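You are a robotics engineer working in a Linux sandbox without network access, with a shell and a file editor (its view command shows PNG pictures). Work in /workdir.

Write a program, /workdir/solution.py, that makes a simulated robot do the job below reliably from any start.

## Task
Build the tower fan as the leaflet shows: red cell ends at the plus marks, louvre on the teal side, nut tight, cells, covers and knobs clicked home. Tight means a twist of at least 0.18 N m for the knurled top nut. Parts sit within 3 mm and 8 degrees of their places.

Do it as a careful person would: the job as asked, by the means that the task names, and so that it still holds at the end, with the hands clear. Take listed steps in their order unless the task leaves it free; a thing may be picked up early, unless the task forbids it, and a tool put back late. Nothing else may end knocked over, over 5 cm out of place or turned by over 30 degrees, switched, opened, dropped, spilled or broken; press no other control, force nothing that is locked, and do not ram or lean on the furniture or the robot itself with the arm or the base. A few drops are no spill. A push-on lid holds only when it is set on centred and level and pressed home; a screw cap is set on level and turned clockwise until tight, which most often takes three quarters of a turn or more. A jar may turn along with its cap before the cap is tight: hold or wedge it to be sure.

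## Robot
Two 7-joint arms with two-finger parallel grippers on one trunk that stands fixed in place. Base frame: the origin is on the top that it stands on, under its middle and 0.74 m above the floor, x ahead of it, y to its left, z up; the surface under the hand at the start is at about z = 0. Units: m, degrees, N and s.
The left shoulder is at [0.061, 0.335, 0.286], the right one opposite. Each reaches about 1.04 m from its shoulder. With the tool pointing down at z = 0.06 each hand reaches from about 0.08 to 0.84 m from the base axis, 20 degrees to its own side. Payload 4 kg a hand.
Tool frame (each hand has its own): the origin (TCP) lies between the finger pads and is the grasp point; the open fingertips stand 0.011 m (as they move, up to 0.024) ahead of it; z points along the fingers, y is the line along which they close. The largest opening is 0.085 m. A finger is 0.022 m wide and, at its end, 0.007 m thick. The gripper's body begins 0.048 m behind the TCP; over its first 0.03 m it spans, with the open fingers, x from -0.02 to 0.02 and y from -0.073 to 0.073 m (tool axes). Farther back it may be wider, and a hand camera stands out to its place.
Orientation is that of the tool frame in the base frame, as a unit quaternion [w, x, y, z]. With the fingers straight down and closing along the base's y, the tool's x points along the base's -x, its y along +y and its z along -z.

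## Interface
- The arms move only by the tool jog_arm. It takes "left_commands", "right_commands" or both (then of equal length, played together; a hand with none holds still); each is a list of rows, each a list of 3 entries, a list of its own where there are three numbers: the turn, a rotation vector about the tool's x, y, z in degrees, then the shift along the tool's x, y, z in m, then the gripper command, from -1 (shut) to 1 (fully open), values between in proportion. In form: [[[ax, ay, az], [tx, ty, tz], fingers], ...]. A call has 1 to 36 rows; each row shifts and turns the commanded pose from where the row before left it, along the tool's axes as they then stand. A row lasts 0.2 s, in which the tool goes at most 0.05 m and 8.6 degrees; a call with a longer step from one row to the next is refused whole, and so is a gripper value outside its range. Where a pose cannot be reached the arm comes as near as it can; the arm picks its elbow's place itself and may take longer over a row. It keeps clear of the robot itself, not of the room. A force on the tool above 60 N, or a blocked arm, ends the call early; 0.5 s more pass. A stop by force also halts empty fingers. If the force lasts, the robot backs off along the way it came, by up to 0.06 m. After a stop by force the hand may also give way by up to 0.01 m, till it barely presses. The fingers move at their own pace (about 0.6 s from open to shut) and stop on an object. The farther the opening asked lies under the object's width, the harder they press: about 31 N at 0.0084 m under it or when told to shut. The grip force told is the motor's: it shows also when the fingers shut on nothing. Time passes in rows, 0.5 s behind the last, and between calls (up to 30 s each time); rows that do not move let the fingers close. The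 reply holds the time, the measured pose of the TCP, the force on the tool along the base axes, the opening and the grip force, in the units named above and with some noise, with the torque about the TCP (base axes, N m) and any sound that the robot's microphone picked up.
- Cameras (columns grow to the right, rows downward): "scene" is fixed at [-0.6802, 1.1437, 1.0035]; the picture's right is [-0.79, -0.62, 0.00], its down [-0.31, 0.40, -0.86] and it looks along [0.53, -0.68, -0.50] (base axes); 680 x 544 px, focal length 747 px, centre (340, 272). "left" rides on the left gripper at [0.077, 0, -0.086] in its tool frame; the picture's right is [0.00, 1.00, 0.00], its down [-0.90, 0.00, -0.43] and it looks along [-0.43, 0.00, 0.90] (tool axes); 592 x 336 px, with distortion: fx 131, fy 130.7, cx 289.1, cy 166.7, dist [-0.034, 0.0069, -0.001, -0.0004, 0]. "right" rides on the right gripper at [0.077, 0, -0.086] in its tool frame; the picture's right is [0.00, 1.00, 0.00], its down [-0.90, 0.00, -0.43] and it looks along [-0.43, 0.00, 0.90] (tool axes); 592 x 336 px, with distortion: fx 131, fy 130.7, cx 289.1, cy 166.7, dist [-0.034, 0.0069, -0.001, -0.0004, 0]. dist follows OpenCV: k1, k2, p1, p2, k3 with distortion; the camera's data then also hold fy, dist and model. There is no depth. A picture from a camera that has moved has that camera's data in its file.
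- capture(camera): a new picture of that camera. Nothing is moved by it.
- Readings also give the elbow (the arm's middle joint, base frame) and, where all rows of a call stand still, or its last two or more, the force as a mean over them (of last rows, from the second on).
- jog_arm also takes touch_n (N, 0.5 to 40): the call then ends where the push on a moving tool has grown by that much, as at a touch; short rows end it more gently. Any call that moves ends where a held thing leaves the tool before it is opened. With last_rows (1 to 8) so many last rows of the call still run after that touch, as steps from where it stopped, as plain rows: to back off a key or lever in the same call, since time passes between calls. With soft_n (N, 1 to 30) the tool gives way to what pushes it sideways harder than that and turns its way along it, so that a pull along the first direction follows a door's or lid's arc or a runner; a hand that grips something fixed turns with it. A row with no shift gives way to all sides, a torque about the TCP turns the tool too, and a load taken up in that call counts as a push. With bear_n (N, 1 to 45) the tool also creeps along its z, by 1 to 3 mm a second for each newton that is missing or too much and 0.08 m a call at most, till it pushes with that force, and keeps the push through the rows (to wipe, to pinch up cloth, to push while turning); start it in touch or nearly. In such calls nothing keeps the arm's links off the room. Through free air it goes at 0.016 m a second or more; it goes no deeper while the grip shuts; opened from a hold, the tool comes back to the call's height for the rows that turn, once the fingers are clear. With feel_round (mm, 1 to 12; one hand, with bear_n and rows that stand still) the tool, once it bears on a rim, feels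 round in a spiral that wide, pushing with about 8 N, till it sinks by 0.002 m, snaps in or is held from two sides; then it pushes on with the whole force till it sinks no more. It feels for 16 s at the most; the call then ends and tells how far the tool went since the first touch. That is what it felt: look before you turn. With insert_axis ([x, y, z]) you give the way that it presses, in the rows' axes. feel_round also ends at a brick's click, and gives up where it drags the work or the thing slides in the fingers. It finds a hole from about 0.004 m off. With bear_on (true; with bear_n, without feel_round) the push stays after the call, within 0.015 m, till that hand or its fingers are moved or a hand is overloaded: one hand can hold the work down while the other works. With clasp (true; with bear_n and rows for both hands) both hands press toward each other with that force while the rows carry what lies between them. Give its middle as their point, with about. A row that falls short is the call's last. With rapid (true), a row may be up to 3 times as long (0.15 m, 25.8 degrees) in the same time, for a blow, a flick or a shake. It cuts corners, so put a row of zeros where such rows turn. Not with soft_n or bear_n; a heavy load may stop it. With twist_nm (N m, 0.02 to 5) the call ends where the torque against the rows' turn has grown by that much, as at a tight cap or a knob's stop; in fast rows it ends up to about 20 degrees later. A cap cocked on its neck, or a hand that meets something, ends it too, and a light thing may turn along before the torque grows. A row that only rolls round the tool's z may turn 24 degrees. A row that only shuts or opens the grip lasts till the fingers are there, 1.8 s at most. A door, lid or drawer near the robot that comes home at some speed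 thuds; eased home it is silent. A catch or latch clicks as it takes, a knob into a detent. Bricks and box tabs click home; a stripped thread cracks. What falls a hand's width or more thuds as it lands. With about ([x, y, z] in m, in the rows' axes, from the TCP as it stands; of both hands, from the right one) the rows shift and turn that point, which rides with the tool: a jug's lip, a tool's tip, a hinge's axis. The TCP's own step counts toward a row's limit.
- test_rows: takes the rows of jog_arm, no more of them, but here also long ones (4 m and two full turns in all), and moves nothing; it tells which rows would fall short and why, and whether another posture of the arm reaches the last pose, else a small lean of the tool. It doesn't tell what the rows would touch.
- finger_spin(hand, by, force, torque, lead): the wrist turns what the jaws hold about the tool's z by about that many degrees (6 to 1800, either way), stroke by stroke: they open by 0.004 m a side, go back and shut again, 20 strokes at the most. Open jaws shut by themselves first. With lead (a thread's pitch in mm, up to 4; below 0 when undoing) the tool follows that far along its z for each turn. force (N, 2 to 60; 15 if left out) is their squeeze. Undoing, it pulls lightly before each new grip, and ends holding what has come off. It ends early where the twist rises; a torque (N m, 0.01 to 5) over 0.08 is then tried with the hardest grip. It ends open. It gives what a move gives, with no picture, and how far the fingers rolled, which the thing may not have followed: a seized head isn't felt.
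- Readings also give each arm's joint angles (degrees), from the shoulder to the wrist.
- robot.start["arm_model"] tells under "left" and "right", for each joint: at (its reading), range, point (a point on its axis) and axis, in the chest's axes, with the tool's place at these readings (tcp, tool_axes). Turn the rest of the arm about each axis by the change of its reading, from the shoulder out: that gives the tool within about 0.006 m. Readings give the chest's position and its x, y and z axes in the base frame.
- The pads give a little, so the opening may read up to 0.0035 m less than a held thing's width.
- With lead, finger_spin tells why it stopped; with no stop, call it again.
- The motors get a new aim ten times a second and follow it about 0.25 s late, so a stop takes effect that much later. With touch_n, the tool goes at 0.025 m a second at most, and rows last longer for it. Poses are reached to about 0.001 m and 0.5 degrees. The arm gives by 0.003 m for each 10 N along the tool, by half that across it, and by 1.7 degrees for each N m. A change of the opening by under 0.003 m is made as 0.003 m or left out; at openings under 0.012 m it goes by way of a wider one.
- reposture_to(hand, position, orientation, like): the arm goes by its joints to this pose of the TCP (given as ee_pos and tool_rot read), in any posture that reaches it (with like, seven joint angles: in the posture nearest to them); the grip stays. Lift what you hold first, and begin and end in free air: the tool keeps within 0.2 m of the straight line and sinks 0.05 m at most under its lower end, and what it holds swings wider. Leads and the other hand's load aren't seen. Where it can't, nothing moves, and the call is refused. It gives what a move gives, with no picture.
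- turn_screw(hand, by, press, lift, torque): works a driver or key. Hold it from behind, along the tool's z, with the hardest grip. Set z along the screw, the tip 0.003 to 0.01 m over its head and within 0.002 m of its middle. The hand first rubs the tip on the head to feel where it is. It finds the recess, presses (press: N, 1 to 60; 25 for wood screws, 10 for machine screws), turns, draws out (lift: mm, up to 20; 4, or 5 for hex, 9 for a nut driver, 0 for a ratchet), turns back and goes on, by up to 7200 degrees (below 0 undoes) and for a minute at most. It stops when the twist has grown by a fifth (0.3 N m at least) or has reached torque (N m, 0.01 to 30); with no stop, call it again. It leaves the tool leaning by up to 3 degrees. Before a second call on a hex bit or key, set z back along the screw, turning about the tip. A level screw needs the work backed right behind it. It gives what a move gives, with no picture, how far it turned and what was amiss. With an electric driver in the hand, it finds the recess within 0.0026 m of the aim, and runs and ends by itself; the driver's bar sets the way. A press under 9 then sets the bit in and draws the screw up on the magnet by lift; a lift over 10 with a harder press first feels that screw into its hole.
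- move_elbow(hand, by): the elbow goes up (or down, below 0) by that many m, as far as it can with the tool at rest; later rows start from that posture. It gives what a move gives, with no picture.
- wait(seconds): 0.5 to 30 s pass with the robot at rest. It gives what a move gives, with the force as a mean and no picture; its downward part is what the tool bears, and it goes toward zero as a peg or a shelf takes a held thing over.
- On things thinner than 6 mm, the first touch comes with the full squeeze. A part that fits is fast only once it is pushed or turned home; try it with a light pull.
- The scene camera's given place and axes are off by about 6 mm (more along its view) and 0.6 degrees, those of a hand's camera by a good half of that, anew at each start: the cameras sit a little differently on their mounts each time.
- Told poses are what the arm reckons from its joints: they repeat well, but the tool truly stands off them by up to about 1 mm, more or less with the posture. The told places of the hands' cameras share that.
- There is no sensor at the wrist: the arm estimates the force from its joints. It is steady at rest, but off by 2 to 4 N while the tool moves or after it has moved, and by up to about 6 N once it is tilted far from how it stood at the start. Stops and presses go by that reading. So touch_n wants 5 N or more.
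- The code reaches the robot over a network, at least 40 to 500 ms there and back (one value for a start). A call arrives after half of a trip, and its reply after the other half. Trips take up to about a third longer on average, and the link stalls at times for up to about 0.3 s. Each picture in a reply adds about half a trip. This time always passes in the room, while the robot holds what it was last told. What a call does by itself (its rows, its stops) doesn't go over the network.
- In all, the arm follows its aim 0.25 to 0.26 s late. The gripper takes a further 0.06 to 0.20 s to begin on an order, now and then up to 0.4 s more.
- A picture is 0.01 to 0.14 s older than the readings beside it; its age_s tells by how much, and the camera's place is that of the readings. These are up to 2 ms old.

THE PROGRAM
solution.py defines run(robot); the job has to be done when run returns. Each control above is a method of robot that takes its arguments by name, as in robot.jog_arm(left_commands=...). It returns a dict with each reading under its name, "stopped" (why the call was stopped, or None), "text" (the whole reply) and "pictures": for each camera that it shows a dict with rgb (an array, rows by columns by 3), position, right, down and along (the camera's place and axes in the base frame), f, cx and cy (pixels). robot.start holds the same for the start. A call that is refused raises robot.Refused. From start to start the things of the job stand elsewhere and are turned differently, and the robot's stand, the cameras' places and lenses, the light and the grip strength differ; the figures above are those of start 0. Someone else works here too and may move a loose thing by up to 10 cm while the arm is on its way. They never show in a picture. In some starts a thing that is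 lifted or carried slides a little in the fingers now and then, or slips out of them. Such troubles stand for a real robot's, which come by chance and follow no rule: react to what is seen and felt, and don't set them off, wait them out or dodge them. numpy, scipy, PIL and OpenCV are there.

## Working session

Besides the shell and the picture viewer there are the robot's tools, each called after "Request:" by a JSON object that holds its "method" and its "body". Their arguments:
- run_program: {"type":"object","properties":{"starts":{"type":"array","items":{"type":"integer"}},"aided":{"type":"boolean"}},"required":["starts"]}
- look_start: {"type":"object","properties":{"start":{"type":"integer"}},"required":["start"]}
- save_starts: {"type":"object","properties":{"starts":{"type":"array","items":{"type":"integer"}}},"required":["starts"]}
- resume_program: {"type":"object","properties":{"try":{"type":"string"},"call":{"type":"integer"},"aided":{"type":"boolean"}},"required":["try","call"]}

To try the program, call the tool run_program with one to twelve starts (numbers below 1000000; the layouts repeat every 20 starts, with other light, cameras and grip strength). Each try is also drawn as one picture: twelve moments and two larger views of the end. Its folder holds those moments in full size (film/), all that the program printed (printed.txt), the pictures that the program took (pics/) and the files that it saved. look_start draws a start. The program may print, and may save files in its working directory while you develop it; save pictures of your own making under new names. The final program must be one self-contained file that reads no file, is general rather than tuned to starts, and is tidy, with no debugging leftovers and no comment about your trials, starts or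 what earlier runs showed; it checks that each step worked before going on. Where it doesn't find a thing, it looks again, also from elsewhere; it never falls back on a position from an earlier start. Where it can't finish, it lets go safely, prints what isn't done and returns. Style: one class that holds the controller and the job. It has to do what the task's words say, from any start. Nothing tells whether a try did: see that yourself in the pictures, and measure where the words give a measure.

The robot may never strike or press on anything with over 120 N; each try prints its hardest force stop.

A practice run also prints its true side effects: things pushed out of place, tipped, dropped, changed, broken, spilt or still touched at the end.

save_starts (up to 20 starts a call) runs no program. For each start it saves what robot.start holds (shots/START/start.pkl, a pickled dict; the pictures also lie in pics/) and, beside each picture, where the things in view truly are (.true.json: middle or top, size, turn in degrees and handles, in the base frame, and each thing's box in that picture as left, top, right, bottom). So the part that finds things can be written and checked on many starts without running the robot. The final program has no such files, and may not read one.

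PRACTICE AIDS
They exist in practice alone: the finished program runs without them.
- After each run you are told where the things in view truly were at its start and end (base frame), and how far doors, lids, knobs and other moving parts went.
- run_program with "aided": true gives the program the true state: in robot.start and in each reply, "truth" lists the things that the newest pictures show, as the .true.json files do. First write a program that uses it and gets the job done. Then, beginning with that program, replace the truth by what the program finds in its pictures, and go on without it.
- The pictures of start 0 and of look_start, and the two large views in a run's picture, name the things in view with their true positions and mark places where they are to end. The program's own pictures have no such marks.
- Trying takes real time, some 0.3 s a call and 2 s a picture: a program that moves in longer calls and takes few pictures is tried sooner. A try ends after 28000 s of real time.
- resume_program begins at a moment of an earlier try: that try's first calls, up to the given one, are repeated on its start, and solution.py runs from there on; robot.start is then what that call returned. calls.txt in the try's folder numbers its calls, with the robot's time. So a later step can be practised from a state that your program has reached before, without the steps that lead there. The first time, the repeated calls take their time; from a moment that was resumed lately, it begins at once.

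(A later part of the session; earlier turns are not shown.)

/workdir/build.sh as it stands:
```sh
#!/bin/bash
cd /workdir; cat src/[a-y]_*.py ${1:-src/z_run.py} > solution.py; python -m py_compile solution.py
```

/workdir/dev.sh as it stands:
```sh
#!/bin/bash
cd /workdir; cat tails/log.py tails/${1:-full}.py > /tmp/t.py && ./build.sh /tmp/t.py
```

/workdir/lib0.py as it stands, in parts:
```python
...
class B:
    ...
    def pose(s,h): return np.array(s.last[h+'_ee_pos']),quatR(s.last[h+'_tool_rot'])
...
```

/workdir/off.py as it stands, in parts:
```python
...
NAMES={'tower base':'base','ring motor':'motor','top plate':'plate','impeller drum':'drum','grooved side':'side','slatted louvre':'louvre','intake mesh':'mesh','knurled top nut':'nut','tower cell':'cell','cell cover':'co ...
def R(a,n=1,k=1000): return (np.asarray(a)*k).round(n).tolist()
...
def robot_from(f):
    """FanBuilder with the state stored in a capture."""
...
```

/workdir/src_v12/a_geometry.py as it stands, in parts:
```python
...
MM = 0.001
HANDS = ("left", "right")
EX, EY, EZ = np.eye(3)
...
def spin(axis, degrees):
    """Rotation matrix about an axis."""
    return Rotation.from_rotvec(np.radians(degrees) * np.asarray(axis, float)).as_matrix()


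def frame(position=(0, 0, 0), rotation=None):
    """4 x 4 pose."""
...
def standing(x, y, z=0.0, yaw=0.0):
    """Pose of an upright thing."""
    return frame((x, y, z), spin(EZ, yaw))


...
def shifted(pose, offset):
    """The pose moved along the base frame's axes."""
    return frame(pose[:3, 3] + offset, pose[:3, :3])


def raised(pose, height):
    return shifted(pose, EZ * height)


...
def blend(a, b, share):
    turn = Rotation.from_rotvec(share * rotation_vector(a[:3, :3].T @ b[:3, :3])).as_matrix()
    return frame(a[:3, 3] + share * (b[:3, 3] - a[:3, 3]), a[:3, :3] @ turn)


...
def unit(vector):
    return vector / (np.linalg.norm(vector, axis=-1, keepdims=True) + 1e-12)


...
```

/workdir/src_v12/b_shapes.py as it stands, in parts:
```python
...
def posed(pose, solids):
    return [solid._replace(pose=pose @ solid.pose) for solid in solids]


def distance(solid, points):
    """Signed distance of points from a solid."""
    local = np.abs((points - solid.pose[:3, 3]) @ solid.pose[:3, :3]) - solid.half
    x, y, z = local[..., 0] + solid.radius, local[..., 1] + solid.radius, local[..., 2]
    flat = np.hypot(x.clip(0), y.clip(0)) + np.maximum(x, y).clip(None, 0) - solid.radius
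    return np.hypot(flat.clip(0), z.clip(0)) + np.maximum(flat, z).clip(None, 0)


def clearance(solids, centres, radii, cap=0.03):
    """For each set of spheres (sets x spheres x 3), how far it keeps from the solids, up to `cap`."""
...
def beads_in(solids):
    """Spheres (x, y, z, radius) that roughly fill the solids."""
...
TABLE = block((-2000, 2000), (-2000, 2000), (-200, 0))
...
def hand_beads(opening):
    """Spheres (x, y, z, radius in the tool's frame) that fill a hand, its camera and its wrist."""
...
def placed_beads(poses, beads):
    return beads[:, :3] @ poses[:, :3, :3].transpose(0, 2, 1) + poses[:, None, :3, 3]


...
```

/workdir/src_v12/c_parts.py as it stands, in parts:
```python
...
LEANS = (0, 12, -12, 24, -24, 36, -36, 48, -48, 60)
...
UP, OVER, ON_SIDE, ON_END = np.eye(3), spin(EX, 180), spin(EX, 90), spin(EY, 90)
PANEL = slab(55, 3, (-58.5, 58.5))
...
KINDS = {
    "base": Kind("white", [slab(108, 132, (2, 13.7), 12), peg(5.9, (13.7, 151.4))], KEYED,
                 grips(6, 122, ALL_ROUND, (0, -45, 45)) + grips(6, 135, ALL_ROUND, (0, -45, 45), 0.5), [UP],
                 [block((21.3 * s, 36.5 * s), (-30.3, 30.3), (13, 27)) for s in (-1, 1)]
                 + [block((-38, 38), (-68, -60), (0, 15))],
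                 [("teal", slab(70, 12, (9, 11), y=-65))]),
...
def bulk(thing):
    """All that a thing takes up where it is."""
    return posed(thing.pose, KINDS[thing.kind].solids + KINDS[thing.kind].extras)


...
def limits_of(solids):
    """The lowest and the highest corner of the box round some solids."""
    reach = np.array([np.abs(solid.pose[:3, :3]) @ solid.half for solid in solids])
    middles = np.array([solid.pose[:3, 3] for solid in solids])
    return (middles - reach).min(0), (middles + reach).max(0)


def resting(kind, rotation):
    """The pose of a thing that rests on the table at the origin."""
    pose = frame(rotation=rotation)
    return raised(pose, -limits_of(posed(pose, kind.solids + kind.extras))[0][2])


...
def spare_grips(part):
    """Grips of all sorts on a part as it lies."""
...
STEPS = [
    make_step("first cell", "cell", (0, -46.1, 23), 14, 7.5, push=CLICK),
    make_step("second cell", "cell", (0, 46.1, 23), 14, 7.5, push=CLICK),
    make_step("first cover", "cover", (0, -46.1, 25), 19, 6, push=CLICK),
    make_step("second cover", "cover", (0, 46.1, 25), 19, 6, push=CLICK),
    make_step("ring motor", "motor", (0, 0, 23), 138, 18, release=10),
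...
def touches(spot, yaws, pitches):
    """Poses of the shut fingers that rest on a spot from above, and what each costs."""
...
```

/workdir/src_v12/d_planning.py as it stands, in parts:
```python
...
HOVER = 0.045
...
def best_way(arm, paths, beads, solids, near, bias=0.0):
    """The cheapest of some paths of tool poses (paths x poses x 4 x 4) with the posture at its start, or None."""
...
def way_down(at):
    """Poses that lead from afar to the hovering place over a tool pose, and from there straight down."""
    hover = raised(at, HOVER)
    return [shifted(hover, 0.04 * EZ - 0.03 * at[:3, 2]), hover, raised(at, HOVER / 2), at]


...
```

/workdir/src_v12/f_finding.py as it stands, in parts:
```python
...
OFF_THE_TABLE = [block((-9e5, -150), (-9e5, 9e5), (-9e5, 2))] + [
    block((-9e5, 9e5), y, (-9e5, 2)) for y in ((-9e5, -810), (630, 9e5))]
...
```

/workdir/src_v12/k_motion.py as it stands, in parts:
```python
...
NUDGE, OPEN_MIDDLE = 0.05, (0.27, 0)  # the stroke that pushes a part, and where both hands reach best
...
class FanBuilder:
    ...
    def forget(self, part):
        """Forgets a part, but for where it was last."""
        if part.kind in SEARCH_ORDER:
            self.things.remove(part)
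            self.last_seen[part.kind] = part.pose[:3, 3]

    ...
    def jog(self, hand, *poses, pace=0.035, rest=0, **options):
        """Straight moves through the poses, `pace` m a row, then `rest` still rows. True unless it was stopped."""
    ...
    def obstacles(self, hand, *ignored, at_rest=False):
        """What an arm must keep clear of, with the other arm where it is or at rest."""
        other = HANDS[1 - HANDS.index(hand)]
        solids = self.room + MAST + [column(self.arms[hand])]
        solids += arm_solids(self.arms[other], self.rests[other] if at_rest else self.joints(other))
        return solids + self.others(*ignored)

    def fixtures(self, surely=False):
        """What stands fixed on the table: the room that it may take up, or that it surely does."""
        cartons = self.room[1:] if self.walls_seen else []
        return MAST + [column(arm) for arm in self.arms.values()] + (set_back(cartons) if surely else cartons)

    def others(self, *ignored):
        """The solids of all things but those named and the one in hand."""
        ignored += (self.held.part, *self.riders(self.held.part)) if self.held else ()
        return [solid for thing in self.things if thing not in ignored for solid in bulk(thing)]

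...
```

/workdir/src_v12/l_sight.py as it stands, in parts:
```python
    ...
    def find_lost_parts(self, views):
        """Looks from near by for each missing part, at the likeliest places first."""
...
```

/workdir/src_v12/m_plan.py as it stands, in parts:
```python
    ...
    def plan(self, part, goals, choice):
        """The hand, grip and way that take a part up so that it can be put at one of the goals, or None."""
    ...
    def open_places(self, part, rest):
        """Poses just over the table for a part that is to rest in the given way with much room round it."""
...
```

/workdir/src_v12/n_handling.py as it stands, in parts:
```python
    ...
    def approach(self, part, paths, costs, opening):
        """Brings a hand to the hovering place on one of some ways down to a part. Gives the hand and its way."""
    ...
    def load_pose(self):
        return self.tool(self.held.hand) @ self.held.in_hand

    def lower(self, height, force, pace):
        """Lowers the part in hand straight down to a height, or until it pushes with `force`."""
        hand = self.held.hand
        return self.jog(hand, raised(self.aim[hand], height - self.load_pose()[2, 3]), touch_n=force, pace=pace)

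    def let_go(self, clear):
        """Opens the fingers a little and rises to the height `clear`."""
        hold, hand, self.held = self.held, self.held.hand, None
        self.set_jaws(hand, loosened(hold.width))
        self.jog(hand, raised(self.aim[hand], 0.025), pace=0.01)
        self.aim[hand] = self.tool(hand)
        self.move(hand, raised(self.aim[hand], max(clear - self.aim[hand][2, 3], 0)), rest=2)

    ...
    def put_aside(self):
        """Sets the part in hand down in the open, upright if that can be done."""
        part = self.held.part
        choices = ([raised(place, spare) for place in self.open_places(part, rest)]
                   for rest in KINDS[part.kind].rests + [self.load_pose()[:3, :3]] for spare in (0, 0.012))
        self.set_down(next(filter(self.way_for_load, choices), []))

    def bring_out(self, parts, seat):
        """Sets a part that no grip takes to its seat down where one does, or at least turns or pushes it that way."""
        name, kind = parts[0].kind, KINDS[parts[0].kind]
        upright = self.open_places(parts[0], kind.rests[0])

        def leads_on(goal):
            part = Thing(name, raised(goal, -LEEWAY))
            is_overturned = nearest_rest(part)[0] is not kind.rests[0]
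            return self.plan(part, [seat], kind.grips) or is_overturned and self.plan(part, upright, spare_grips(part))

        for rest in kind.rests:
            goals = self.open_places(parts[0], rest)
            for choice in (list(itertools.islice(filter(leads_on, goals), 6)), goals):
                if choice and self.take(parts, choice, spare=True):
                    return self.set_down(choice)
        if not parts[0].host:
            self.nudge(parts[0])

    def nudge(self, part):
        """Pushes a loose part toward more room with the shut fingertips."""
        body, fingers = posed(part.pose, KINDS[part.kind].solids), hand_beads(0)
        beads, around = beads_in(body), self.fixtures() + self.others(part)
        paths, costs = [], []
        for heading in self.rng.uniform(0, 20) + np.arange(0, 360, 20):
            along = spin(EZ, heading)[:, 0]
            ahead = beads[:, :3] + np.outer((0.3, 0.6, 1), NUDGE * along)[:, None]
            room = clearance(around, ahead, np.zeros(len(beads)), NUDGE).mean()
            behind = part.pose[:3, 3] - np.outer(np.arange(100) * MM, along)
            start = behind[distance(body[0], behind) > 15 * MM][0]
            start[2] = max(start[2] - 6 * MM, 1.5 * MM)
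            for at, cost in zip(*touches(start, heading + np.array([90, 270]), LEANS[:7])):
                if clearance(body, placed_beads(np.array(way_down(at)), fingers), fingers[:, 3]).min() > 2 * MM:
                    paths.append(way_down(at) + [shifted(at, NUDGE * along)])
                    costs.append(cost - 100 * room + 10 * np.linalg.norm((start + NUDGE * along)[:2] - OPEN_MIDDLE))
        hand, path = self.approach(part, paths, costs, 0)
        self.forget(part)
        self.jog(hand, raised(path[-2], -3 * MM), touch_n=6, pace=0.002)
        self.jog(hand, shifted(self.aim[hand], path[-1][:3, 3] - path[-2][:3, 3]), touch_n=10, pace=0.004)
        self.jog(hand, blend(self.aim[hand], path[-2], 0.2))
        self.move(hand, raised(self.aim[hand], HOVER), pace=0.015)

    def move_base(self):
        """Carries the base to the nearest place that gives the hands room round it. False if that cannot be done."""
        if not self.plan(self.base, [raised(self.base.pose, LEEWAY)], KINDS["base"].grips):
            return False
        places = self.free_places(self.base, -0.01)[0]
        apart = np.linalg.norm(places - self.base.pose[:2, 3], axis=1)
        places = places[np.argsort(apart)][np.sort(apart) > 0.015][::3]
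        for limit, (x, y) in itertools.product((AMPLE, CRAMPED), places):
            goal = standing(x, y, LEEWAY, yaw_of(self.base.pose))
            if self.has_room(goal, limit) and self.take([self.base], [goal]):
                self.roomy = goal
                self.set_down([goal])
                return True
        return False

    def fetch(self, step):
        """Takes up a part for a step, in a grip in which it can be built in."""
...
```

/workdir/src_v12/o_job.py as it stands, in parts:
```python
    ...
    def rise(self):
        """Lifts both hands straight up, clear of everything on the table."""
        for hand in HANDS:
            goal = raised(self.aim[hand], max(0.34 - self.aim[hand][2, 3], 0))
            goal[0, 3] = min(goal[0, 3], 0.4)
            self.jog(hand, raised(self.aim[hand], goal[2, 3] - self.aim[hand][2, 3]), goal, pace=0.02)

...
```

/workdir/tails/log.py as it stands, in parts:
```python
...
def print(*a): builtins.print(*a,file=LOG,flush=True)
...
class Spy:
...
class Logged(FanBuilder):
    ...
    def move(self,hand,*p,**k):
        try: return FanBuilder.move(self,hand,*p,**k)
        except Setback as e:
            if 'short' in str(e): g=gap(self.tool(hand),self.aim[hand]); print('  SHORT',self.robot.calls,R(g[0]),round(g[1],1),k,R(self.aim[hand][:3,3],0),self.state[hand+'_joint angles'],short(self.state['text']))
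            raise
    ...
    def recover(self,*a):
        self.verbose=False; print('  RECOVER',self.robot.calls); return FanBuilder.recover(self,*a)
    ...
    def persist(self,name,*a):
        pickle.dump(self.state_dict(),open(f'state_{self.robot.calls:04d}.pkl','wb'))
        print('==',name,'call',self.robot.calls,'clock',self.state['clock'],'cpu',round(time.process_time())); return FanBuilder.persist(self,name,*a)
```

```bash
cd /workdir && export OMP_NUM_THREADS=1 OPENBLAS_NUM_THREADS=1 && python - <<'E'
p='src/n_handling.py'; s=open(p).read()
old=s[s.index("    def nudge(self, part):"):s.index("    def move_base(self):")]
new='''    def nudge(self, part):
        """Slides a loose part toward more room with the shut fingertips: a flat one by its top, others from behind."""
        is_flat = limits_of(bulk(part))[1][2] < 0.013 and self.attempt % 3 < 2
        hand, path = self.approach(part, *self.slides(part, is_flat), 0)
        self.forget(part)
        self.jog(hand, raised(path[-2], -6 * MM if is_flat else -3 * MM), touch_n=6, pace=0.002)
        if is_flat:
            self.jog(hand, raised(self.aim[hand], -3 * MM), rest=1)
        stroke = path[-1][:3, 3] - path[-2][:3, 3]
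        self.jog(hand, shifted(self.aim[hand], stroke), touch_n=20 if is_flat else 10, pace=0.004)
        if not is_flat:
            self.jog(hand, blend(self.aim[hand], path[-2], 0.2))
        self.move(hand, raised(self.aim[hand], HOVER), pace=0.015)

'''
s=s.replace(old,new).replace("or at least turns or pushes it that way","or at least turns or slides it that way")
open(p,'w').write(s)
p='src/m_plan.py'; s=open(p).read()
s+='''
    def strokes(self, part):
        """Shifts that slide a loose part, with their costs: they should lead to room, and never to the table's edge."""
        points = beads_in(posed(part.pose, KINDS[part.kind].solids))[:, :3]
        around, radii = self.fixtures() + self.others(part), np.zeros(len(points))
        for heading in self.rng.uniform(0, 20) + np.arange(0, 360, 20):
            stroke = NUDGE * spin(EZ, heading)[:, 0]
            ahead = points + np.outer((0, 0.3, 0.6, 1), stroke)[:, None]
            room, edge = clearance(around, ahead[1:], radii, NUDGE), clearance(OFF_THE_TABLE, ahead, radii, 0.1)
            if edge[-1] >= edge[0]:
                yield heading, stroke, 10 * np.linalg.norm(ahead[-1].mean(0)[:2] - OPEN_MIDDLE) - 100 * room.mean()

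    def slides(self, part, by_top):
        """Ways for the shut fingers to come down on a part or behind it and to slide it, with their costs."""
        body, fingers, paths, costs = posed(part.pose, KINDS[part.kind].solids), hand_beads(0), [], []
        for heading, stroke, cost in self.strokes(part):
            ray = part.pose[:3, 3] + np.outer(np.arange(100) * MM, unit(stroke) if by_top else -unit(stroke))
            if by_top:
                start = np.r_[ray[distance(body[0], ray) > 0][0, :2] - 14 * MM * unit(stroke)[:2], limits_of(body)[1][2]]
            else:
                start = ray[distance(body[0], ray) > 15 * MM][0]
                start[2] = max(start[2] - 6 * MM, 1.5 * MM)
            for at, lean in zip(*touches(start, heading + np.arange(0, 360, 90), LEANS[:9])):
                way = way_down(at)
                if by_top or clearance(body, placed_beads(np.array(way), fingers), fingers[:, 3]).min() > 2 * MM:
                    paths.append(way + [shifted(at, stroke)])
                    costs.append(cost + lean)
        return paths, costs
'''
open(p,'w').write(s)
E
cat > tails/drag.py <<'E'
class Dragger(Logged):
    def nudge(self,part):
        k=part.kind; print('  before',[(t['centre'],t['yaw'],t['tilt']) for t in self.truth if NAMES.get(t['name'])==k],'top',R(limits_of(bulk(part))[1][2]),'attempt',self.attempt)
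        Logged.nudge(self,part)
        t=self.robot.capture(camera='scene').get('truth') or []; t=t['things'] if isinstance(t,dict) else t
        print('  after',[(u['centre'],u['yaw'],u['tilt']) for u in t if NAMES.get(u['name'])==k])
def run(robot):
    s=Dragger(Spy(robot)); t0=time.time()
    try:
        s.rise(); s.persist('looking round',s.get_bearings)
        rack=next(t for t in s.things if t.kind=='rack')
        for name,dy in (('mesh',-0.15),('louvre',0.0)):
            step=next(x for x in STEPS if x.name==name)
            s.attempt=0; s.fetch(step); h=s.held.hand; part=s.held.part
            y=rack.pose[1,3]+dy
            wall=min(limits_of([w])[0][0] for w in s.room[1:] if abs(w.pose[1,3]-y)<0.07)
            p=s.load_pose(); goal=shifted(s.aim[h],np.r_[wall-0.085-p[0,3],y-p[1,3],0])
            s.move(h,goal,rest=2); s.lower(0.09,7,0.01); s.let_go(0.3); s.forget(part)
            print('DROPPED',name,R(s.load_pose()[:3,3] if s.held else goal[:3,3],0),'wall',R(wall))
            for attempt in range(1,4):
                s.attempt=attempt-1
                try:
                    s.recover(); s.fetch(step); print('FETCHED',name,attempt,s.robot.calls,round(time.time()-t0)); break
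                except Setback as e: print('setback',e)
            if not s.held: break
            h=s.held.hand; part=s.held.part; s.put_aside()
            break
        print('END',s.robot.calls,round(time.time()-t0))
    except Exception: print(traceback.format_exc())
E
./dev.sh drag; sed -n 80,130p tails/log.py | cut -c1-220
cat > /tmp/z.py <<'E'
exec(open('/workdir/off.py').read())
f=sorted(glob.glob('runs/031_start168/cap*take_mesh*'))[0]
s,v,d=robot_from(f); m=next(t for t in s.things if t.kind=='mesh'); m.host=None
print([ (R(limits_of([w])[0][:2],0)) for w in s.room[1::2]])
m.pose=standing(0.48,-0.6,0,5)@resting(KINDS['mesh'],ON_SIDE)
for top in (True,False):
    t=time.time(); P,C=s.slides(m,top); print(len(P),time.time()-t)
    for h in HANDS:
        w=best_way(s.arms[h],P,hand_beads(0),s.obstacles(h,m,at_rest=True),s.rests[h],np.array(C))
        print(top,h,w and (R(w.poses[-2][:3,3]),R(w.poses[-1][:3,3]-w.poses[-2][:3,3]),w.poses[-1][:3,2].round(2),w.cost),time.time()-t)
E
python /tmp/z.py
```

```text
        p=self.held.part; FanBuilder.set_down(self,goals); print('  set down',p.kind,R(p.pose[:3,3],0),self.err(p.kind,p.pose))
    def aim_at(self,part,view):
        b=part.pose; n=len(FITS); m=len(SIGHTS)
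        try: FanBuilder.aim_at(self,part,view)
        finally: part.step or print('  aim',self.robot.calls,part.kind,[round(f.support,2) for f in FITS[n:n+2]],[round(f.score,2) for f in SIGHTS[m:]],'moved',R(part.pose[:3,3]-b[:3,3]),self.err(part.kind,part.pose))
    def grasp(self,plan,path):
        hand,part,grip=plan[:3]; print('  grasp',hand,'pitch',round(np.degrees(np.arcsin(path[-1][2,0]))),'/',round(np.degrees(np.arcsin(grip.pose[2,0]))),R(part.pose[:3,3],0),'w',R(grip.width,0),R(plan.opening,0),'cost'
    def take(self,parts,*a,**k):
        self.tag='take_'+(parts[0].kind if parts else ''); return FanBuilder.take(self,parts,*a,**k)
    def survey(self,*a,**k):
        self.tag='survey'; return FanBuilder.survey(self,*a,**k)
    def close_views(self,*a):
        self.tag=self.tag if 'drop' in self.tag else 'close'; return FanBuilder.close_views(self,*a)
    def circle_base(self,*a):
        self.tag='spin'; return FanBuilder.circle_base(self,*a)
    def insert(self,step):
        self.verbose=True; print('  home',R((self.base.pose@step.seat)[2,3])); return FanBuilder.insert(self,step)
    def let_go(self,*a):
        self.verbose=False; self.tag='after_'+self.held.part.kind; return FanBuilder.let_go(self,*a)
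    def tighten(self,nut):
        self.verbose=True; self.tag='tight'; FanBuilder.tighten(self,nut); self.verbose=False
    def recover(self,*a):
        self.verbose=False; print('  RECOVER',self.robot.calls); return FanBuilder.recover(self,*a)
    def inspect(self,name,place):
        self.tag='close'; f=FanBuilder.inspect(self,name,place); print('  INSPECT',self.robot.calls,name,R(place,0),'sup %.2f'%f.score,f.pose is not None and (R(f.pose[:3,3],0),self.err(name,f.pose))); return f
    def find_lost_parts(self,views):
        FanBuilder.find_lost_parts(self,views); print('  things',' '.join(f'{t.kind}({t.pose[0,3]*1000:.0f},{t.pose[1,3]*1000:.0f}'+(f',t{tilt_of(t.pose):.0f})' if tilt_of(t.pose)>10 else ')') for t in self.things if t.h
    def persist(self,name,*a):
        pickle.dump(self.state_dict(),open(f'state_{self.robot.calls:04d}.pkl','wb'))
        print('==',name,'call',self.robot.calls,'clock',self.state['clock'],'cpu',round(time.process_time())); return FanBuilder.persist(self,name,*a)
[[489.0, -842.0], [486.0, -779.0], [483.0, -719.0], [482.0, -659.0], [480.0, -599.0], [480.0, -539.0], [480.0, -479.0], [498.0, -419.0], [498.0, -359.0], [495.0, -299.0], [492.0, -239.0], [492.0, -179.0], [489.0, -119.0], [486.0, -59.0], [486.0, 1.0], [483.0, 61.0], [486.0, 121.0], [486.0, 181.0], [477.0, 241.0], [480.0, 301.0], [483.0, 361.0], [492.0, 421.0], [492.0, 481.0], [492.0, 541.0], [492.0, 601.0]]
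648 0.08499598503112793
True left None 0.20134234428405762
True right ([454.7, -581.1, 28.8], [-33.9, 36.7, 0.0], array([ 0.43,  0.4 , -0.81]), 7.486249700092449) 0.3511962890625
636 0.13149762153625488
False left None 0.2366328239440918
False right ([425.3, -542.0, 25.5], [29.0, -40.8, 0.0], array([ 0.61,  0.43, -0.67]), 9.605805793863539) 0.35168933868408203
```

Request:
{"method": "run_program", "body": {"starts": [264,268], "aided": true}}

```text
start 264: the program ran to its end; ended at 427 s after 167 calls; force stops 0; side effects: none; picture: runs/051_start264/film.png
truly, at the start (base frame, m): tower base middle [0.217, -0.185, 0.076], turned 169.0 degrees; ring motor middle [0.367, -0.19, 0.009], turned -141.0 degrees; top plate middle [0.074, -0.567, 0.011], turned -121.0 degrees; impeller drum middle [0.342, 0.206, 0.016], turned -101.0 degrees; impeller drum middle [0.215, 0.324, 0.016], turned -114.0 degrees; impeller drum middle [0.421, 0.381, 0.016], turned -134.0 degrees; grooved side middle [0.35, -0.328, 0.065], turned 119.0 degrees; grooved side middle [0.374, -0.372, 0.065], turned -61.0 degrees; slatted louvre middle [0.394, -0.453, 0.065], turned -61.0 degrees; intake mesh middle [0.436, -0.43, 0.065], turned -61.0 degrees; knurled top nut middle [0.122, -0.382, 0.01], turned -11.0 degrees; cell cover middle [0.282, 0.109, 0.011], turned -105.0 degrees; fluted knob middle [0.18, -0.45, 0.007], turned -158.0 degrees; tower cell middle [0.244, -0.007, 0.009], turned -99.0 degrees; cell cover middle [0.2, 0.193, 0.011], turned -52.0 degrees; fluted knob middle [0.279, -0.437, 0.007], turned 161.0 degrees
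truly, at the end (base frame, m): tower base middle [0.217, -0.185, 0.076], turned 169.0 degrees; ring motor middle [0.367, -0.19, 0.009], turned -141.0 degrees; top plate middle [0.074, -0.567, 0.011], turned -121.0 degrees; impeller drum middle [0.342, 0.206, 0.016], turned -101.0 degrees; impeller drum middle [0.215, 0.324, 0.016], turned -114.0 degrees; impeller drum middle [0.421, 0.381, 0.016], turned -134.0 degrees; grooved side middle [0.35, -0.328, 0.065], turned 119.0 degrees; grooved side middle [0.374, -0.372, 0.065], turned -61.0 degrees; slatted louvre middle [0.392, -0.454, 0.065], turned -61.0 degrees; intake mesh middle [0.393, 0.108, 0.002], turned -11.0 degrees; knurled top nut middle [0.122, -0.382, 0.01], turned -11.0 degrees; tower cell middle [0.035, 0.111, 0.009], turned -144.0 degrees; cell cover middle [0.282, 0.109, 0.011], turned -105.0 degrees; fluted knob middle [0.18, -0.45, 0.007], turned -158.0 degrees; tower cell middle [0.244, -0.007, 0.009], turned -99.0 degrees; cell cover middle [0.2, 0.193, 0.011], turned -52.0 degrees

start 268: the program ran to its end; ended at 433 s after 189 calls; force stops 0; side effects: none; picture: runs/051_start268/film.png
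truly, at the start (base frame, m): tower base middle [0.394, -0.263, 0.076], turned -162.0 degrees; ring motor middle [0.381, -0.069, 0.009], turned 136.0 degrees; impeller drum middle [0.374, 0.095, 0.016], turned 161.0 degrees; grooved side middle [0.342, -0.398, 0.065], turned 84.0 degrees; grooved side middle [0.337, -0.448, 0.065], turned -96.0 degrees; slatted louvre middle [0.306, -0.526, 0.065], turned -96.0 degrees; intake mesh middle [0.354, -0.531, 0.065], turned -96.0 degrees; knurled top nut middle [0.167, -0.496, 0.01], turned -175.0 degrees; tower cell middle [0.252, -0.142, 0.009], turned 94.0 degrees; cell cover middle [0.116, 0.182, 0.011], turned 131.0 degrees; fluted knob middle [0.252, -0.596, 0.007], turned 152.0 degrees; tower cell middle [0.306, -0.109, 0.009], turned -107.0 degrees; cell cover middle [0.395, 0.232, 0.011], turned -2.0 degrees; fluted knob middle [0.213, -0.7, 0.007], turned 106.0 degrees; carton of louvres middle [0.593, -0.525, 0.085], turned -89.0 degrees; tower fan leaflet middle [0.589, -0.19, 0.133], turned -88.0 degrees
truly, at the end (base frame, m): tower base middle [0.389, -0.239, 0.076], turned -162.0 degrees; ring motor middle [0.381, -0.069, 0.009], turned 136.0 degrees; top plate middle [0.117, -0.18, 0.011], turned -91.0 degrees; impeller drum middle [0.158, -0.052, 0.016], turned 166.0 degrees; impeller drum middle [0.374, 0.095, 0.016], turned 161.0 degrees; impeller drum middle [0.111, 0.105, 0.016], turned 80.0 degrees; grooved side middle [0.342, -0.398, 0.065], turned 84.0 degrees; grooved side middle [0.337, -0.448, 0.065], turned -96.0 degrees; slatted louvre middle [0.307, -0.526, 0.065], turned -96.0 degrees; intake mesh middle [0.239, 0.09, 0.002], turned 18.0 degrees; knurled top nut middle [0.167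, -0.496, 0.01], turned -175.0 degrees; tower cell middle [0.252, -0.142, 0.009], turned 94.0 degrees; cell cover middle [0.116, 0.182, 0.011], turned 131.0 degrees; fluted knob middle [0.252, -0.596, 0.007], turned 152.0 degrees; tower cell middle [0.306, -0.109, 0.009], turned -107.0 degrees; cell cover middle [0.395, 0.232, 0.011], turned -2.0 degrees
```

```bash
cd /workdir; for d in runs/051*; do echo $d; cut -c1-230 $d/log.txt | grep -v "^  hold\|^  rack\|^  tower"; done
```

```text
runs/051_start264
== looking round call 2 clock 3.9 cpu 1
  things base(216,-185) rack(384,-393) side(348,-328) side(372,-371) louvre(393,-452) mesh(435,-429) cover(199,194) cover(281,109) plate(72,-567) cell(243,-6) cell(34,113) drum(421,382) drum(342,207) drum(214,325) motor(366,-190) 
  aim 57 mesh [0.75, 0.82] [] moved [-0.9, -0.8, 0.2] err [-2.0, -0.0, -0.3] yaw -0.7 tilt 2.7/3
  grasp right pitch 21 / 24 [434.0, -430.0, 65.0] w 55.0 71.0 cost 0.8
DROPPED mesh [391.0, -544.0, 239.0] wall 477.0
  RECOVER 67
  INSPECT 147 mesh [424.0, -527.0, 10.0] sup 1.03 ([424.0, -526.0, 2.0], 'err [-1.6, 0.7, -0.5] yaw -0.3 tilt 90.0/90')
  things base(217,-185) rack(384,-394) side(348,-328) side(372,-372) louvre(393,-453) cover(199,195) cover(281,110) plate(72,-567) cell(243,-7) cell(34,112) drum(421,382) drum(342,207) drum(214,325) motor(367,-190) knob(179,-449) 
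  aim 152 mesh [0.93] [] moved [-1.0, -0.3, -0.1] err [-2.6, 0.4, -0.6] yaw -0.1 tilt 90.0/90
  grasp right pitch 54 / -36 [423.0, -527.0, 1.0] w 55.0 71.0 cost 4.3
FETCHED mesh 1 157 286
  # 164 jog_arm {'touch_n': 7} [381.4, 51.4, 20.9] z 1.5 F [2.0, -0.9, 1.6] Tz 0.28 w 0.0547 |  TOUCH
  set down mesh [390.0, 105.0, 2.0] err [-36.0, 632.0, -0.5] yaw -32.4 tilt 90.0/90
END 167 309
runs/051_start268
== looking round call 2 clock 4.9 cpu 1
  things base(395,-264) rack(334,-473) side(343,-399) side(337,-448) louvre(306,-526) mesh(354,-532) cover(395,231) cover(118,181) plate(118,-181) cell(307,-110) cell(253,-143) drum(159,-52) drum(375,93) drum(112,105) motor(382,-7
  aim 60 mesh [0.78, 0.8] [] moved [-0.1, 0.1, 0.3] err [-0.2, -0.8, -0.2] yaw -1.0 tilt 2.9/3
  grasp right pitch -3 / 0 [354.0, -532.0, 65.0] w 55.0 71.0 cost 0.4
DROPPED mesh [394.0, -623.0, 238.0] wall 477.0
  RECOVER 70
  INSPECT 154 mesh [422.0, -620.0, 10.0] sup 1.05 ([423.0, -619.0, 2.0], 'err [-0.2, -0.5, -0.5] yaw -0.2 tilt 90.0/90')
  things base(395,-265) rack(334,-474) side(343,-399) side(337,-449) louvre(307,-527) cover(396,230) cover(116,181) plate(117,-181) cell(307,-111) cell(253,-143) drum(158,-53) drum(375,93) drum(111,104) motor(382,-71) knob(213,-70
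  aim 158 base [0.82, 0.82] [0.58, 0.58, 0.25, 0.57, 0.4, 0.58, 0.57, 0.25] moved [0.0, 0.7, -0.0] err [0.9, -0.8, -0.0] yaw -0.2 tilt 0.0/0
  grasp right pitch 0 / 0 [395.0, -264.0, -0.0] w 6.0 22.0 cost 0.3
  # 167 jog_arm {'touch_n': 7} [388.7, -240.2, 146.8] z -0.2 F [1.3, 0.9, -5.9] Tz 0.16 w 0.0059 |  TOUCH
  aim 171 base [0.84, 0.84] [0.58, 0.58, 0.57, 0.57, 0.41, 0.58, 0.57, 0.25] moved [-0.6, -0.1, -0.0] err [0.4, -1.1, -0.0] yaw -0.4 tilt 0.0/0
  set down base [389.0, -240.0, -0.0] err [0.4, -1.1, -0.0] yaw -0.4 tilt 0.0/0
  aim 175 mesh [0.88] [] moved [2.2, 0.8, 0.1] err [2.0, 0.3, -0.4] yaw -0.1 tilt 90.1/90
  grasp right pitch -42 / 48 [425.0, -619.0, 2.0] w 55.0 71.0 cost 4.1
FETCHED mesh 1 180 291
  # 186 jog_arm {'touch_n': 7} [256.1, 38.8, 22.3] z 2.1 F [0.9, -0.6, 0.0] Tz 0.25 w 0.0548 |  TOUCH
  set down mesh [240.0, 90.0, 2.0] err [-183.0, 709.0, -0.5] yaw 11.6 tilt 90.0/90
END 189 311
```

```bash
cd /workdir && cat mkres.py; ls runs/051_start264/cap* | tail -5;  ls runs/051_start268/cap* | tail -8; sed -n 145,150p runs/051_start264/calls.txt;  sed -n 168,173p runs/051_start268/calls.txt
```

```text
# mkres.py CAP step_index : tail that resumes the job from the state in a capture
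import sys,pickle,base64,glob,zlib
f=glob.glob('runs/'+sys.argv[1]+'*')[0]; d=pickle.load(open(f,'rb'))
d={k:v for k,v in d.items() if k in('things','steps','room','walls_seen','held','bias','aim','jaws','last_seen','mounts','arms')}
b=base64.b64encode(zlib.compress(pickle.dumps(d))).decode()
pre=sys.argv[3] if len(sys.argv)>3 else 'pass'
open('tails/res.py','w').write(f'''
import base64,zlib
D=pickle.loads(zlib.decompress(base64.b64decode("{b}")))
def run(robot):
    global arm_from_model
    arms=iter([Arm(*D['arms'][h][:5],[]) for h in HANDS]); arm_from_model=lambda *a: next(arms)
    spy=Spy(robot); spy.start=dict(robot.start); spy.start.setdefault('arm_model',dict(left=0,right=0)); spy.start.update({{k:v for k,v in robot.wait(seconds=0.5).items() if k!='arm_model'}})
    s=Logged(spy); s.restore(D); s.roomy=s.base.pose; s.aim={{h:s.tool(h) for h in HANDS}}
    try:
        {pre}
        for st in STEPS[{sys.argv[2]}]: s.persist(st.name,s.build_in,st)
        s.withdraw(); print('END',s.robot.calls,s.state['clock'])
    except Exception: print(traceback.format_exc())
''')
runs/051_start264/cap_0129_close.pkl
runs/051_start264/cap_0135_close.pkl
runs/051_start264/cap_0139_close.pkl
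runs/051_start264/cap_0145_close.pkl
runs/051_start264/cap_0152_take_mesh.pkl
runs/051_start268/cap_0132_close.pkl
runs/051_start268/cap_0136_close.pkl
runs/051_start268/cap_0142_close.pkl
runs/051_start268/cap_0147_close.pkl
runs/051_start268/cap_0152_close.pkl
runs/051_start268/cap_0158_take_base.pkl
runs/051_start268/cap_0171_after_base.pkl
runs/051_start268/cap_0175_take_mesh.pkl
145 353.2 s capture
146 354.8 s jog_arm
147 357.8 s jog_arm
148 378.8 s jog_arm
149 380.6 s jog_arm
150 386.7 s reposture_to
168 386.5 s jog_arm
169 387.6 s jog_arm
170 389.0 s jog_arm
171 389.0 s capture
172 394.5 s jog_arm
173 397.2 s reposture_to
```

```bash
cd /workdir && export OMP_NUM_THREADS=1 OPENBLAS_NUM_THREADS=1 && python mkres.py 051_start268/cap_0171 0:0 "experiment(s)" && cat > tails/xd.py <<'E'
def experiment(s):
    s.__class__=Dragger
    step=next(x for x in STEPS if x.name=='mesh'); mesh=next(t for t in s.things if t.kind=='mesh')
    s.strokes=lambda part:[(0,0.034*EX,0)]
    room=s.room; s.room=[TABLE]+posed(frame(0.02*EX),room[1:])
    s.nudge(mesh); del s.strokes; s.room=room
    s.find_lost_parts([])
    for attempt in range(2):
        s.attempt=attempt
        try:
            if attempt: s.recover()
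            s.fetch(step); print('FETCHED',attempt,s.robot.calls); s.put_aside(); break
        except Setback as e: print('setback',e)
E
(sed -n '1,6p' tails/drag.py; cat tails/xd.py tails/res.py) > tails/xd2.py; ./dev.sh xd2
```

```text
(no output)
```

Request:
{"method": "resume_program", "body": {"try": "051_start268", "call": 171, "aided": true}}

```text
start 268: the program ran to its end; ended at 390 s after 1 calls; force stops 0; side effects: none; picture: runs/052_start268/film.png
truly, at the start (base frame, m): tower base middle [0.394, -0.263, 0.076], turned -162.0 degrees; ring motor middle [0.381, -0.069, 0.009], turned 136.0 degrees; impeller drum middle [0.374, 0.095, 0.016], turned 161.0 degrees; grooved side middle [0.342, -0.398, 0.065], turned 84.0 degrees; grooved side middle [0.337, -0.448, 0.065], turned -96.0 degrees; slatted louvre middle [0.306, -0.526, 0.065], turned -96.0 degrees; intake mesh middle [0.354, -0.531, 0.065], turned -96.0 degrees; knurled top nut middle [0.167, -0.496, 0.01], turned -175.0 degrees; tower cell middle [0.252, -0.142, 0.009], turned 94.0 degrees; cell cover middle [0.116, 0.182, 0.011], turned 131.0 degrees; fluted knob middle [0.252, -0.596, 0.007], turned 152.0 degrees; tower cell middle [0.306, -0.109, 0.009], turned -107.0 degrees; cell cover middle [0.395, 0.232, 0.011], turned -2.0 degrees; fluted knob middle [0.213, -0.7, 0.007], turned 106.0 degrees; carton of louvres middle [0.593, -0.525, 0.085], turned -89.0 degrees; tower fan leaflet middle [0.589, -0.19, 0.133], turned -88.0 degrees
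truly, at the end (base frame, m): tower base middle [0.389, -0.239, 0.076], turned -162.0 degrees; ring motor middle [0.381, -0.069, 0.009], turned 136.0 degrees; top plate middle [0.117, -0.18, 0.011], turned -91.0 degrees; impeller drum middle [0.158, -0.052, 0.016], turned 166.0 degrees; impeller drum middle [0.374, 0.095, 0.016], turned 161.0 degrees; impeller drum middle [0.111, 0.105, 0.016], turned 80.0 degrees; grooved side middle [0.342, -0.398, 0.065], turned 84.0 degrees; grooved side middle [0.337, -0.448, 0.065], turned -96.0 degrees; slatted louvre middle [0.307, -0.526, 0.065], turned -96.0 degrees; intake mesh middle [0.423, -0.619, 0.002], turned -84.0 degrees; knurled top nut middle [0.167, -0.496, 0.01], turned -175.0 degrees; tower cell middle [0.252, -0.142, 0.009], turned 94.0 degrees; cell cover middle [0.116, 0.182, 0.011], turned 131.0 degrees; fluted knob middle [0.252, -0.596, 0.007], turned 152.0 degrees; tower cell middle [0.306, -0.109, 0.009], turned -107.0 degrees; cell cover middle [0.395, 0.232, 0.011], turned -2.0 degrees
```

```bash
cd /workdir; for d in runs/052*; do echo $d; cut -c1-200 $d/log.txt | grep -v "^  hold\|^  rack\|^  tower\|^  things"; done
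```

```text
runs/052_start268
  before [] top 3.0 attempt 0
  NUDGE 0 mesh [423.0, -619.0, 2.0] [423.0, -619.0, 2.0]
Traceback (most recent call last):
  File "solution.py", line 2404, in run
    experiment(s)
    ~~~~~~~~~~^^^
  File "solution.py", line 2387, in experiment
    s.nudge(mesh); del s.strokes; s.room=room
    ~~~~~~~^^^^^^
  File "solution.py", line 2379, in nudge
    Logged.nudge(self,part)
    ~~~~~~~~~~~~^^^^^^^^^^^
  File "solution.py", line 2343, in nudge
    try: FanBuilder.nudge(self,part)
         ~~~~~~~~~~~~~~~~^^^^^^^^^^^
  File "solution.py", line 2021, in nudge
    hand, path = self.approach(part, *self.slides(part, is_flat), 0)
                 ~~~~~~~~~~~~~^^^^^^^^^^^^^^^^^^^^^^^^^^^^^^^^^^^^^^
  File "solution.py", line 1929, in approach
    raise Setback(f"the {part.kind} cannot be reached")
<run_path>.Setback: the mesh cannot be reached
```

```bash
cd /workdir && export OMP_NUM_THREADS=1 OPENBLAS_NUM_THREADS=1 && python - <<'E'
p='tails/xd.py'; s=open(p).read()
s=s.replace("    s.strokes=lambda part:[(0,0.034*EX,0)]\n","    s.strokes=lambda part:[(180,-0.034*EX,0)]\n    P,C=s.slides(mesh,True); s.slides=lambda *a:([p[:-1]+[shifted(p[-2],0.034*EX)] for p in P],C)\n").replace("del s.strokes;","del s.strokes,s.slides;")
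open(p,'w').write(s)
E
(sed -n '1,6p' tails/drag.py; cat tails/xd.py tails/res.py) > tails/xd2.py; ./dev.sh xd2
cat > /tmp/z.py <<'E'
exec(open('/workdir/off.py').read())
rng=np.random.default_rng(int(sys.argv[1]))
F=[sorted(glob.glob(r+'/cap*take_mesh*'))[0] for r in sorted(glob.glob('runs/03[12]_start*')) if glob.glob(r+'/cap*take_mesh*')]
step=next(x for x in STEPS if x.name=='mesh')
for f in F[int(sys.argv[1])::2]:
    s,v,d=robot_from(f); m=next(t for t in s.things if t.kind=='mesh' and not t.step); y0=m.pose[1,3]; m.host=None; m.inspected=True
    for rep in range(1):
        for _ in range(500):
            y=y0+rng.uniform(-.12,.1); wall=min(limits_of([w])[0][0] for w in s.room[1:] if abs(w.pose[1,3]-y)<0.07)+0.008
            p=standing(0,y,0,rng.normal(0,25))@resting(KINDS['mesh'],ON_SIDE)
            p[0,3]=wall-limits_of(posed(p,[PANEL]))[1][0]-rng.uniform(0,.01); m.pose=p
            b=beads_in(bulk(m))
            if clearance(s.others(m),b[None,:,:3],np.zeros(len(b)))[0]>0.002: break
        seat=raised(s.base.pose@step.seat,step.release); out=[R(m.pose[:2,3],0)]; t=time.time()
        for n in range(7):
            if s.plan(m,[seat],KINDS['mesh'].grips): out.append('DIRECT'); break
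            if s.plan(m,s.open_places(m,ON_SIDE),spare_grips(m)): out.append('SPARE'); break
            P,C=s.slides(m,True)
            W=[w for w in (best_way(s.arms[h],P,hand_beads(0),s.obstacles(h,m,at_rest=True),s.rests[h],np.array(C)) for h in HANDS) if w]
            if not W: out.append('NOWAY'); break
            w=min(W,key=lambda w:w.cost); st=w.poses[-1][:3,3]-w.poses[-2][:3,3]; m.pose=shifted(m.pose,st); out.append(R(st[:2],0))
        print(f[5:17],out,round(time.time()-t),flush=True)
E
(timeout 200 python /tmp/z.py 0 > /tmp/z0.txt 2>&1 &)
```

```text
(no output)
```

Request:
{"method": "resume_program", "body": {"try": "051_start268", "call": 171, "aided": true}}

```text
start 268: the program ran to its end; ended at 534 s after 58 calls; force stops 0; side effects: none; picture: runs/053_start268/film.png
truly, at the start (base frame, m): tower base middle [0.394, -0.263, 0.076], turned -162.0 degrees; ring motor middle [0.381, -0.069, 0.009], turned 136.0 degrees; impeller drum middle [0.374, 0.095, 0.016], turned 161.0 degrees; grooved side middle [0.342, -0.398, 0.065], turned 84.0 degrees; grooved side middle [0.337, -0.448, 0.065], turned -96.0 degrees; slatted louvre middle [0.306, -0.526, 0.065], turned -96.0 degrees; intake mesh middle [0.354, -0.531, 0.065], turned -96.0 degrees; knurled top nut middle [0.167, -0.496, 0.01], turned -175.0 degrees; tower cell middle [0.252, -0.142, 0.009], turned 94.0 degrees; cell cover middle [0.116, 0.182, 0.011], turned 131.0 degrees; fluted knob middle [0.252, -0.596, 0.007], turned 152.0 degrees; tower cell middle [0.306, -0.109, 0.009], turned -107.0 degrees; cell cover middle [0.395, 0.232, 0.011], turned -2.0 degrees; fluted knob middle [0.213, -0.7, 0.007], turned 106.0 degrees; carton of louvres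 middle [0.593, -0.525, 0.085], turned -89.0 degrees; tower fan leaflet middle [0.589, -0.19, 0.133], turned -88.0 degrees
truly, at the end (base frame, m): tower base middle [0.389, -0.239, 0.076], turned -162.0 degrees; ring motor middle [0.381, -0.069, 0.009], turned 136.0 degrees; impeller drum middle [0.158, -0.052, 0.016], turned 166.0 degrees; impeller drum middle [0.374, 0.095, 0.016], turned 161.0 degrees; impeller drum middle [0.111, 0.105, 0.016], turned 80.0 degrees; grooved side middle [0.342, -0.398, 0.065], turned 84.0 degrees; grooved side middle [0.337, -0.448, 0.065], turned -96.0 degrees; slatted louvre middle [0.307, -0.526, 0.065], turned -96.0 degrees; intake mesh middle [0.255, 0.074, 0.002], turned 18.0 degrees; knurled top nut middle [0.167, -0.496, 0.01], turned -175.0 degrees; tower cell middle [0.252, -0.142, 0.009], turned 94.0 degrees; cell cover middle [0.116, 0.182, 0.011], turned 131.0 degrees; fluted knob middle [0.252, -0.596, 0.007], turned 152.0 degrees; tower cell middle [0.306, -0.109, 0.009], turned -107.0 degrees; cell cover middle [0.395, 0.232, 0.011], turned -2.0 degrees; fluted knob middle [0.213, -0.7, 0.007], turned 106.0 degrees
```

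```bash
cd /workdir; for d in runs/053*; do echo $d; cut -c1-200 $d/log.txt | grep -v "^  hold\|^  rack\|^  tower\|^  things"; done; cat /tmp/z0.txt
```

```text
runs/053_start268
  before [] top 3.0 attempt 0
  # 1 jog_arm {} [389.0, -239.8, 210.6] z None F [0.8, 0.4, -0.5] Tz -0.05 w 0.0 | 
  # 2 jog_arm {} [377.6, -619.3, 143.1] z None F [1.2, 0.2, -0.6] Tz 0.12 w 0.0 | 
  # 3 jog_arm {} [371.7, -619.1, 73.0] z None F [1.6, -0.8, -0.7] Tz 0.19 w 0.0 | 
  aim 4 mesh [0.89] [] moved [0.6, -0.1, 0.0] err [0.4, -0.6, -0.5] yaw -0.1 tilt 90.0/90
  # 5 jog_arm {} [372.3, -619.2, 74.6] z None F [1.2, -0.1, -1.5] Tz 0.11 w 0.0 | 
  # 6 jog_arm {'touch_n': 6} [372.5, -619.7, 28.6] z None F [0.6, -0.6, 1.3] Tz 0.29 w 0.0 |  TOUCH
  # 7 jog_arm {} [372.6, -619.8, 28.3] z None F [-0.5, 0.3, 6.6] Tz 0.3 w 0.0 | 
  # 8 jog_arm {'touch_n': 20} [404.5, -620.6, 28.4] z None F [-2.9, 1.8, 6.6] Tz 0.19 w 0.0 | 
  # 9 jog_arm {} [406.2, -619.4, 70.4] z None F [0.8, -0.7, 0.1] Tz -0.08 w 0.0 | 
  NUDGE 9 mesh [423.0, -619.0, 2.0] [423.0, -620.0, 2.0]
  after [([0.424, -0.619, 0.002], -84.0, 90)]
  INSPECT 37 mesh [423.0, -620.0, 10.0] sup 1.01 ([424.0, -619.0, 2.0], 'err [-0.0, -0.5, -0.5] yaw -0.1 tilt 90.0/90')
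  aim 41 mesh [0.92] [] moved [3.1, 0.5, 0.1] err [3.1, 0.1, -0.4] yaw -0.1 tilt 90.1/90
  grasp right pitch -42 / 48 [427.0, -619.0, 2.0] w 55.0 71.0 cost 4.1
FETCHED 0 46
  # 51 jog_arm {'touch_n': 7} [271.2, 23.9, 22.5] z 2.0 F [1.3, -0.2, 0.9] Tz 0.33 w 0.0548 |  TOUCH
  set down mesh [255.0, 75.0, 2.0] err [-169.0, 694.0, -0.5] yaw 11.8 tilt 90.0/90
END 57 533.5
031_start161 [[406.0, -381.0], [-20.0, -46.0], [11.0, 49.0], [-2.0, 50.0], [-17.0, 47.0], 'SPARE'] 9
031_start163 [[439.0, -598.0], [-40.0, -30.0], 'DIRECT'] 2
031_start165 [[432.0, -387.0], [-0.0, 50.0], [-14.0, 48.0], [-24.0, 44.0], 'DIRECT'] 4
031_start167 [[461.0, -332.0], [-35.0, 36.0], [-8.0, 49.0], 'SPARE'] 6
031_start169 [[439.0, -548.0], [-41.0, -29.0], 'DIRECT'] 2
031_start171 [[386.0, -569.0], [-19.0, -46.0], 'DIRECT'] 2
032_start173 [[438.0, -627.0], 'DIRECT'] 0
032_start175 [[455.0, -176.0], [-31.0, 39.0], 'DIRECT'] 2
032_start177 [[431.0, -601.0], 'DIRECT'] 1
032_start179 [[443.0, -586.0], [-39.0, -31.0], 'DIRECT'] 2
032_start181 [[395.0, -355.0], [-5.0, 50.0], [-5.0, 50.0], 'DIRECT'] 3
032_start183 [[428.0, -590.0], 'DIRECT'] 0
```

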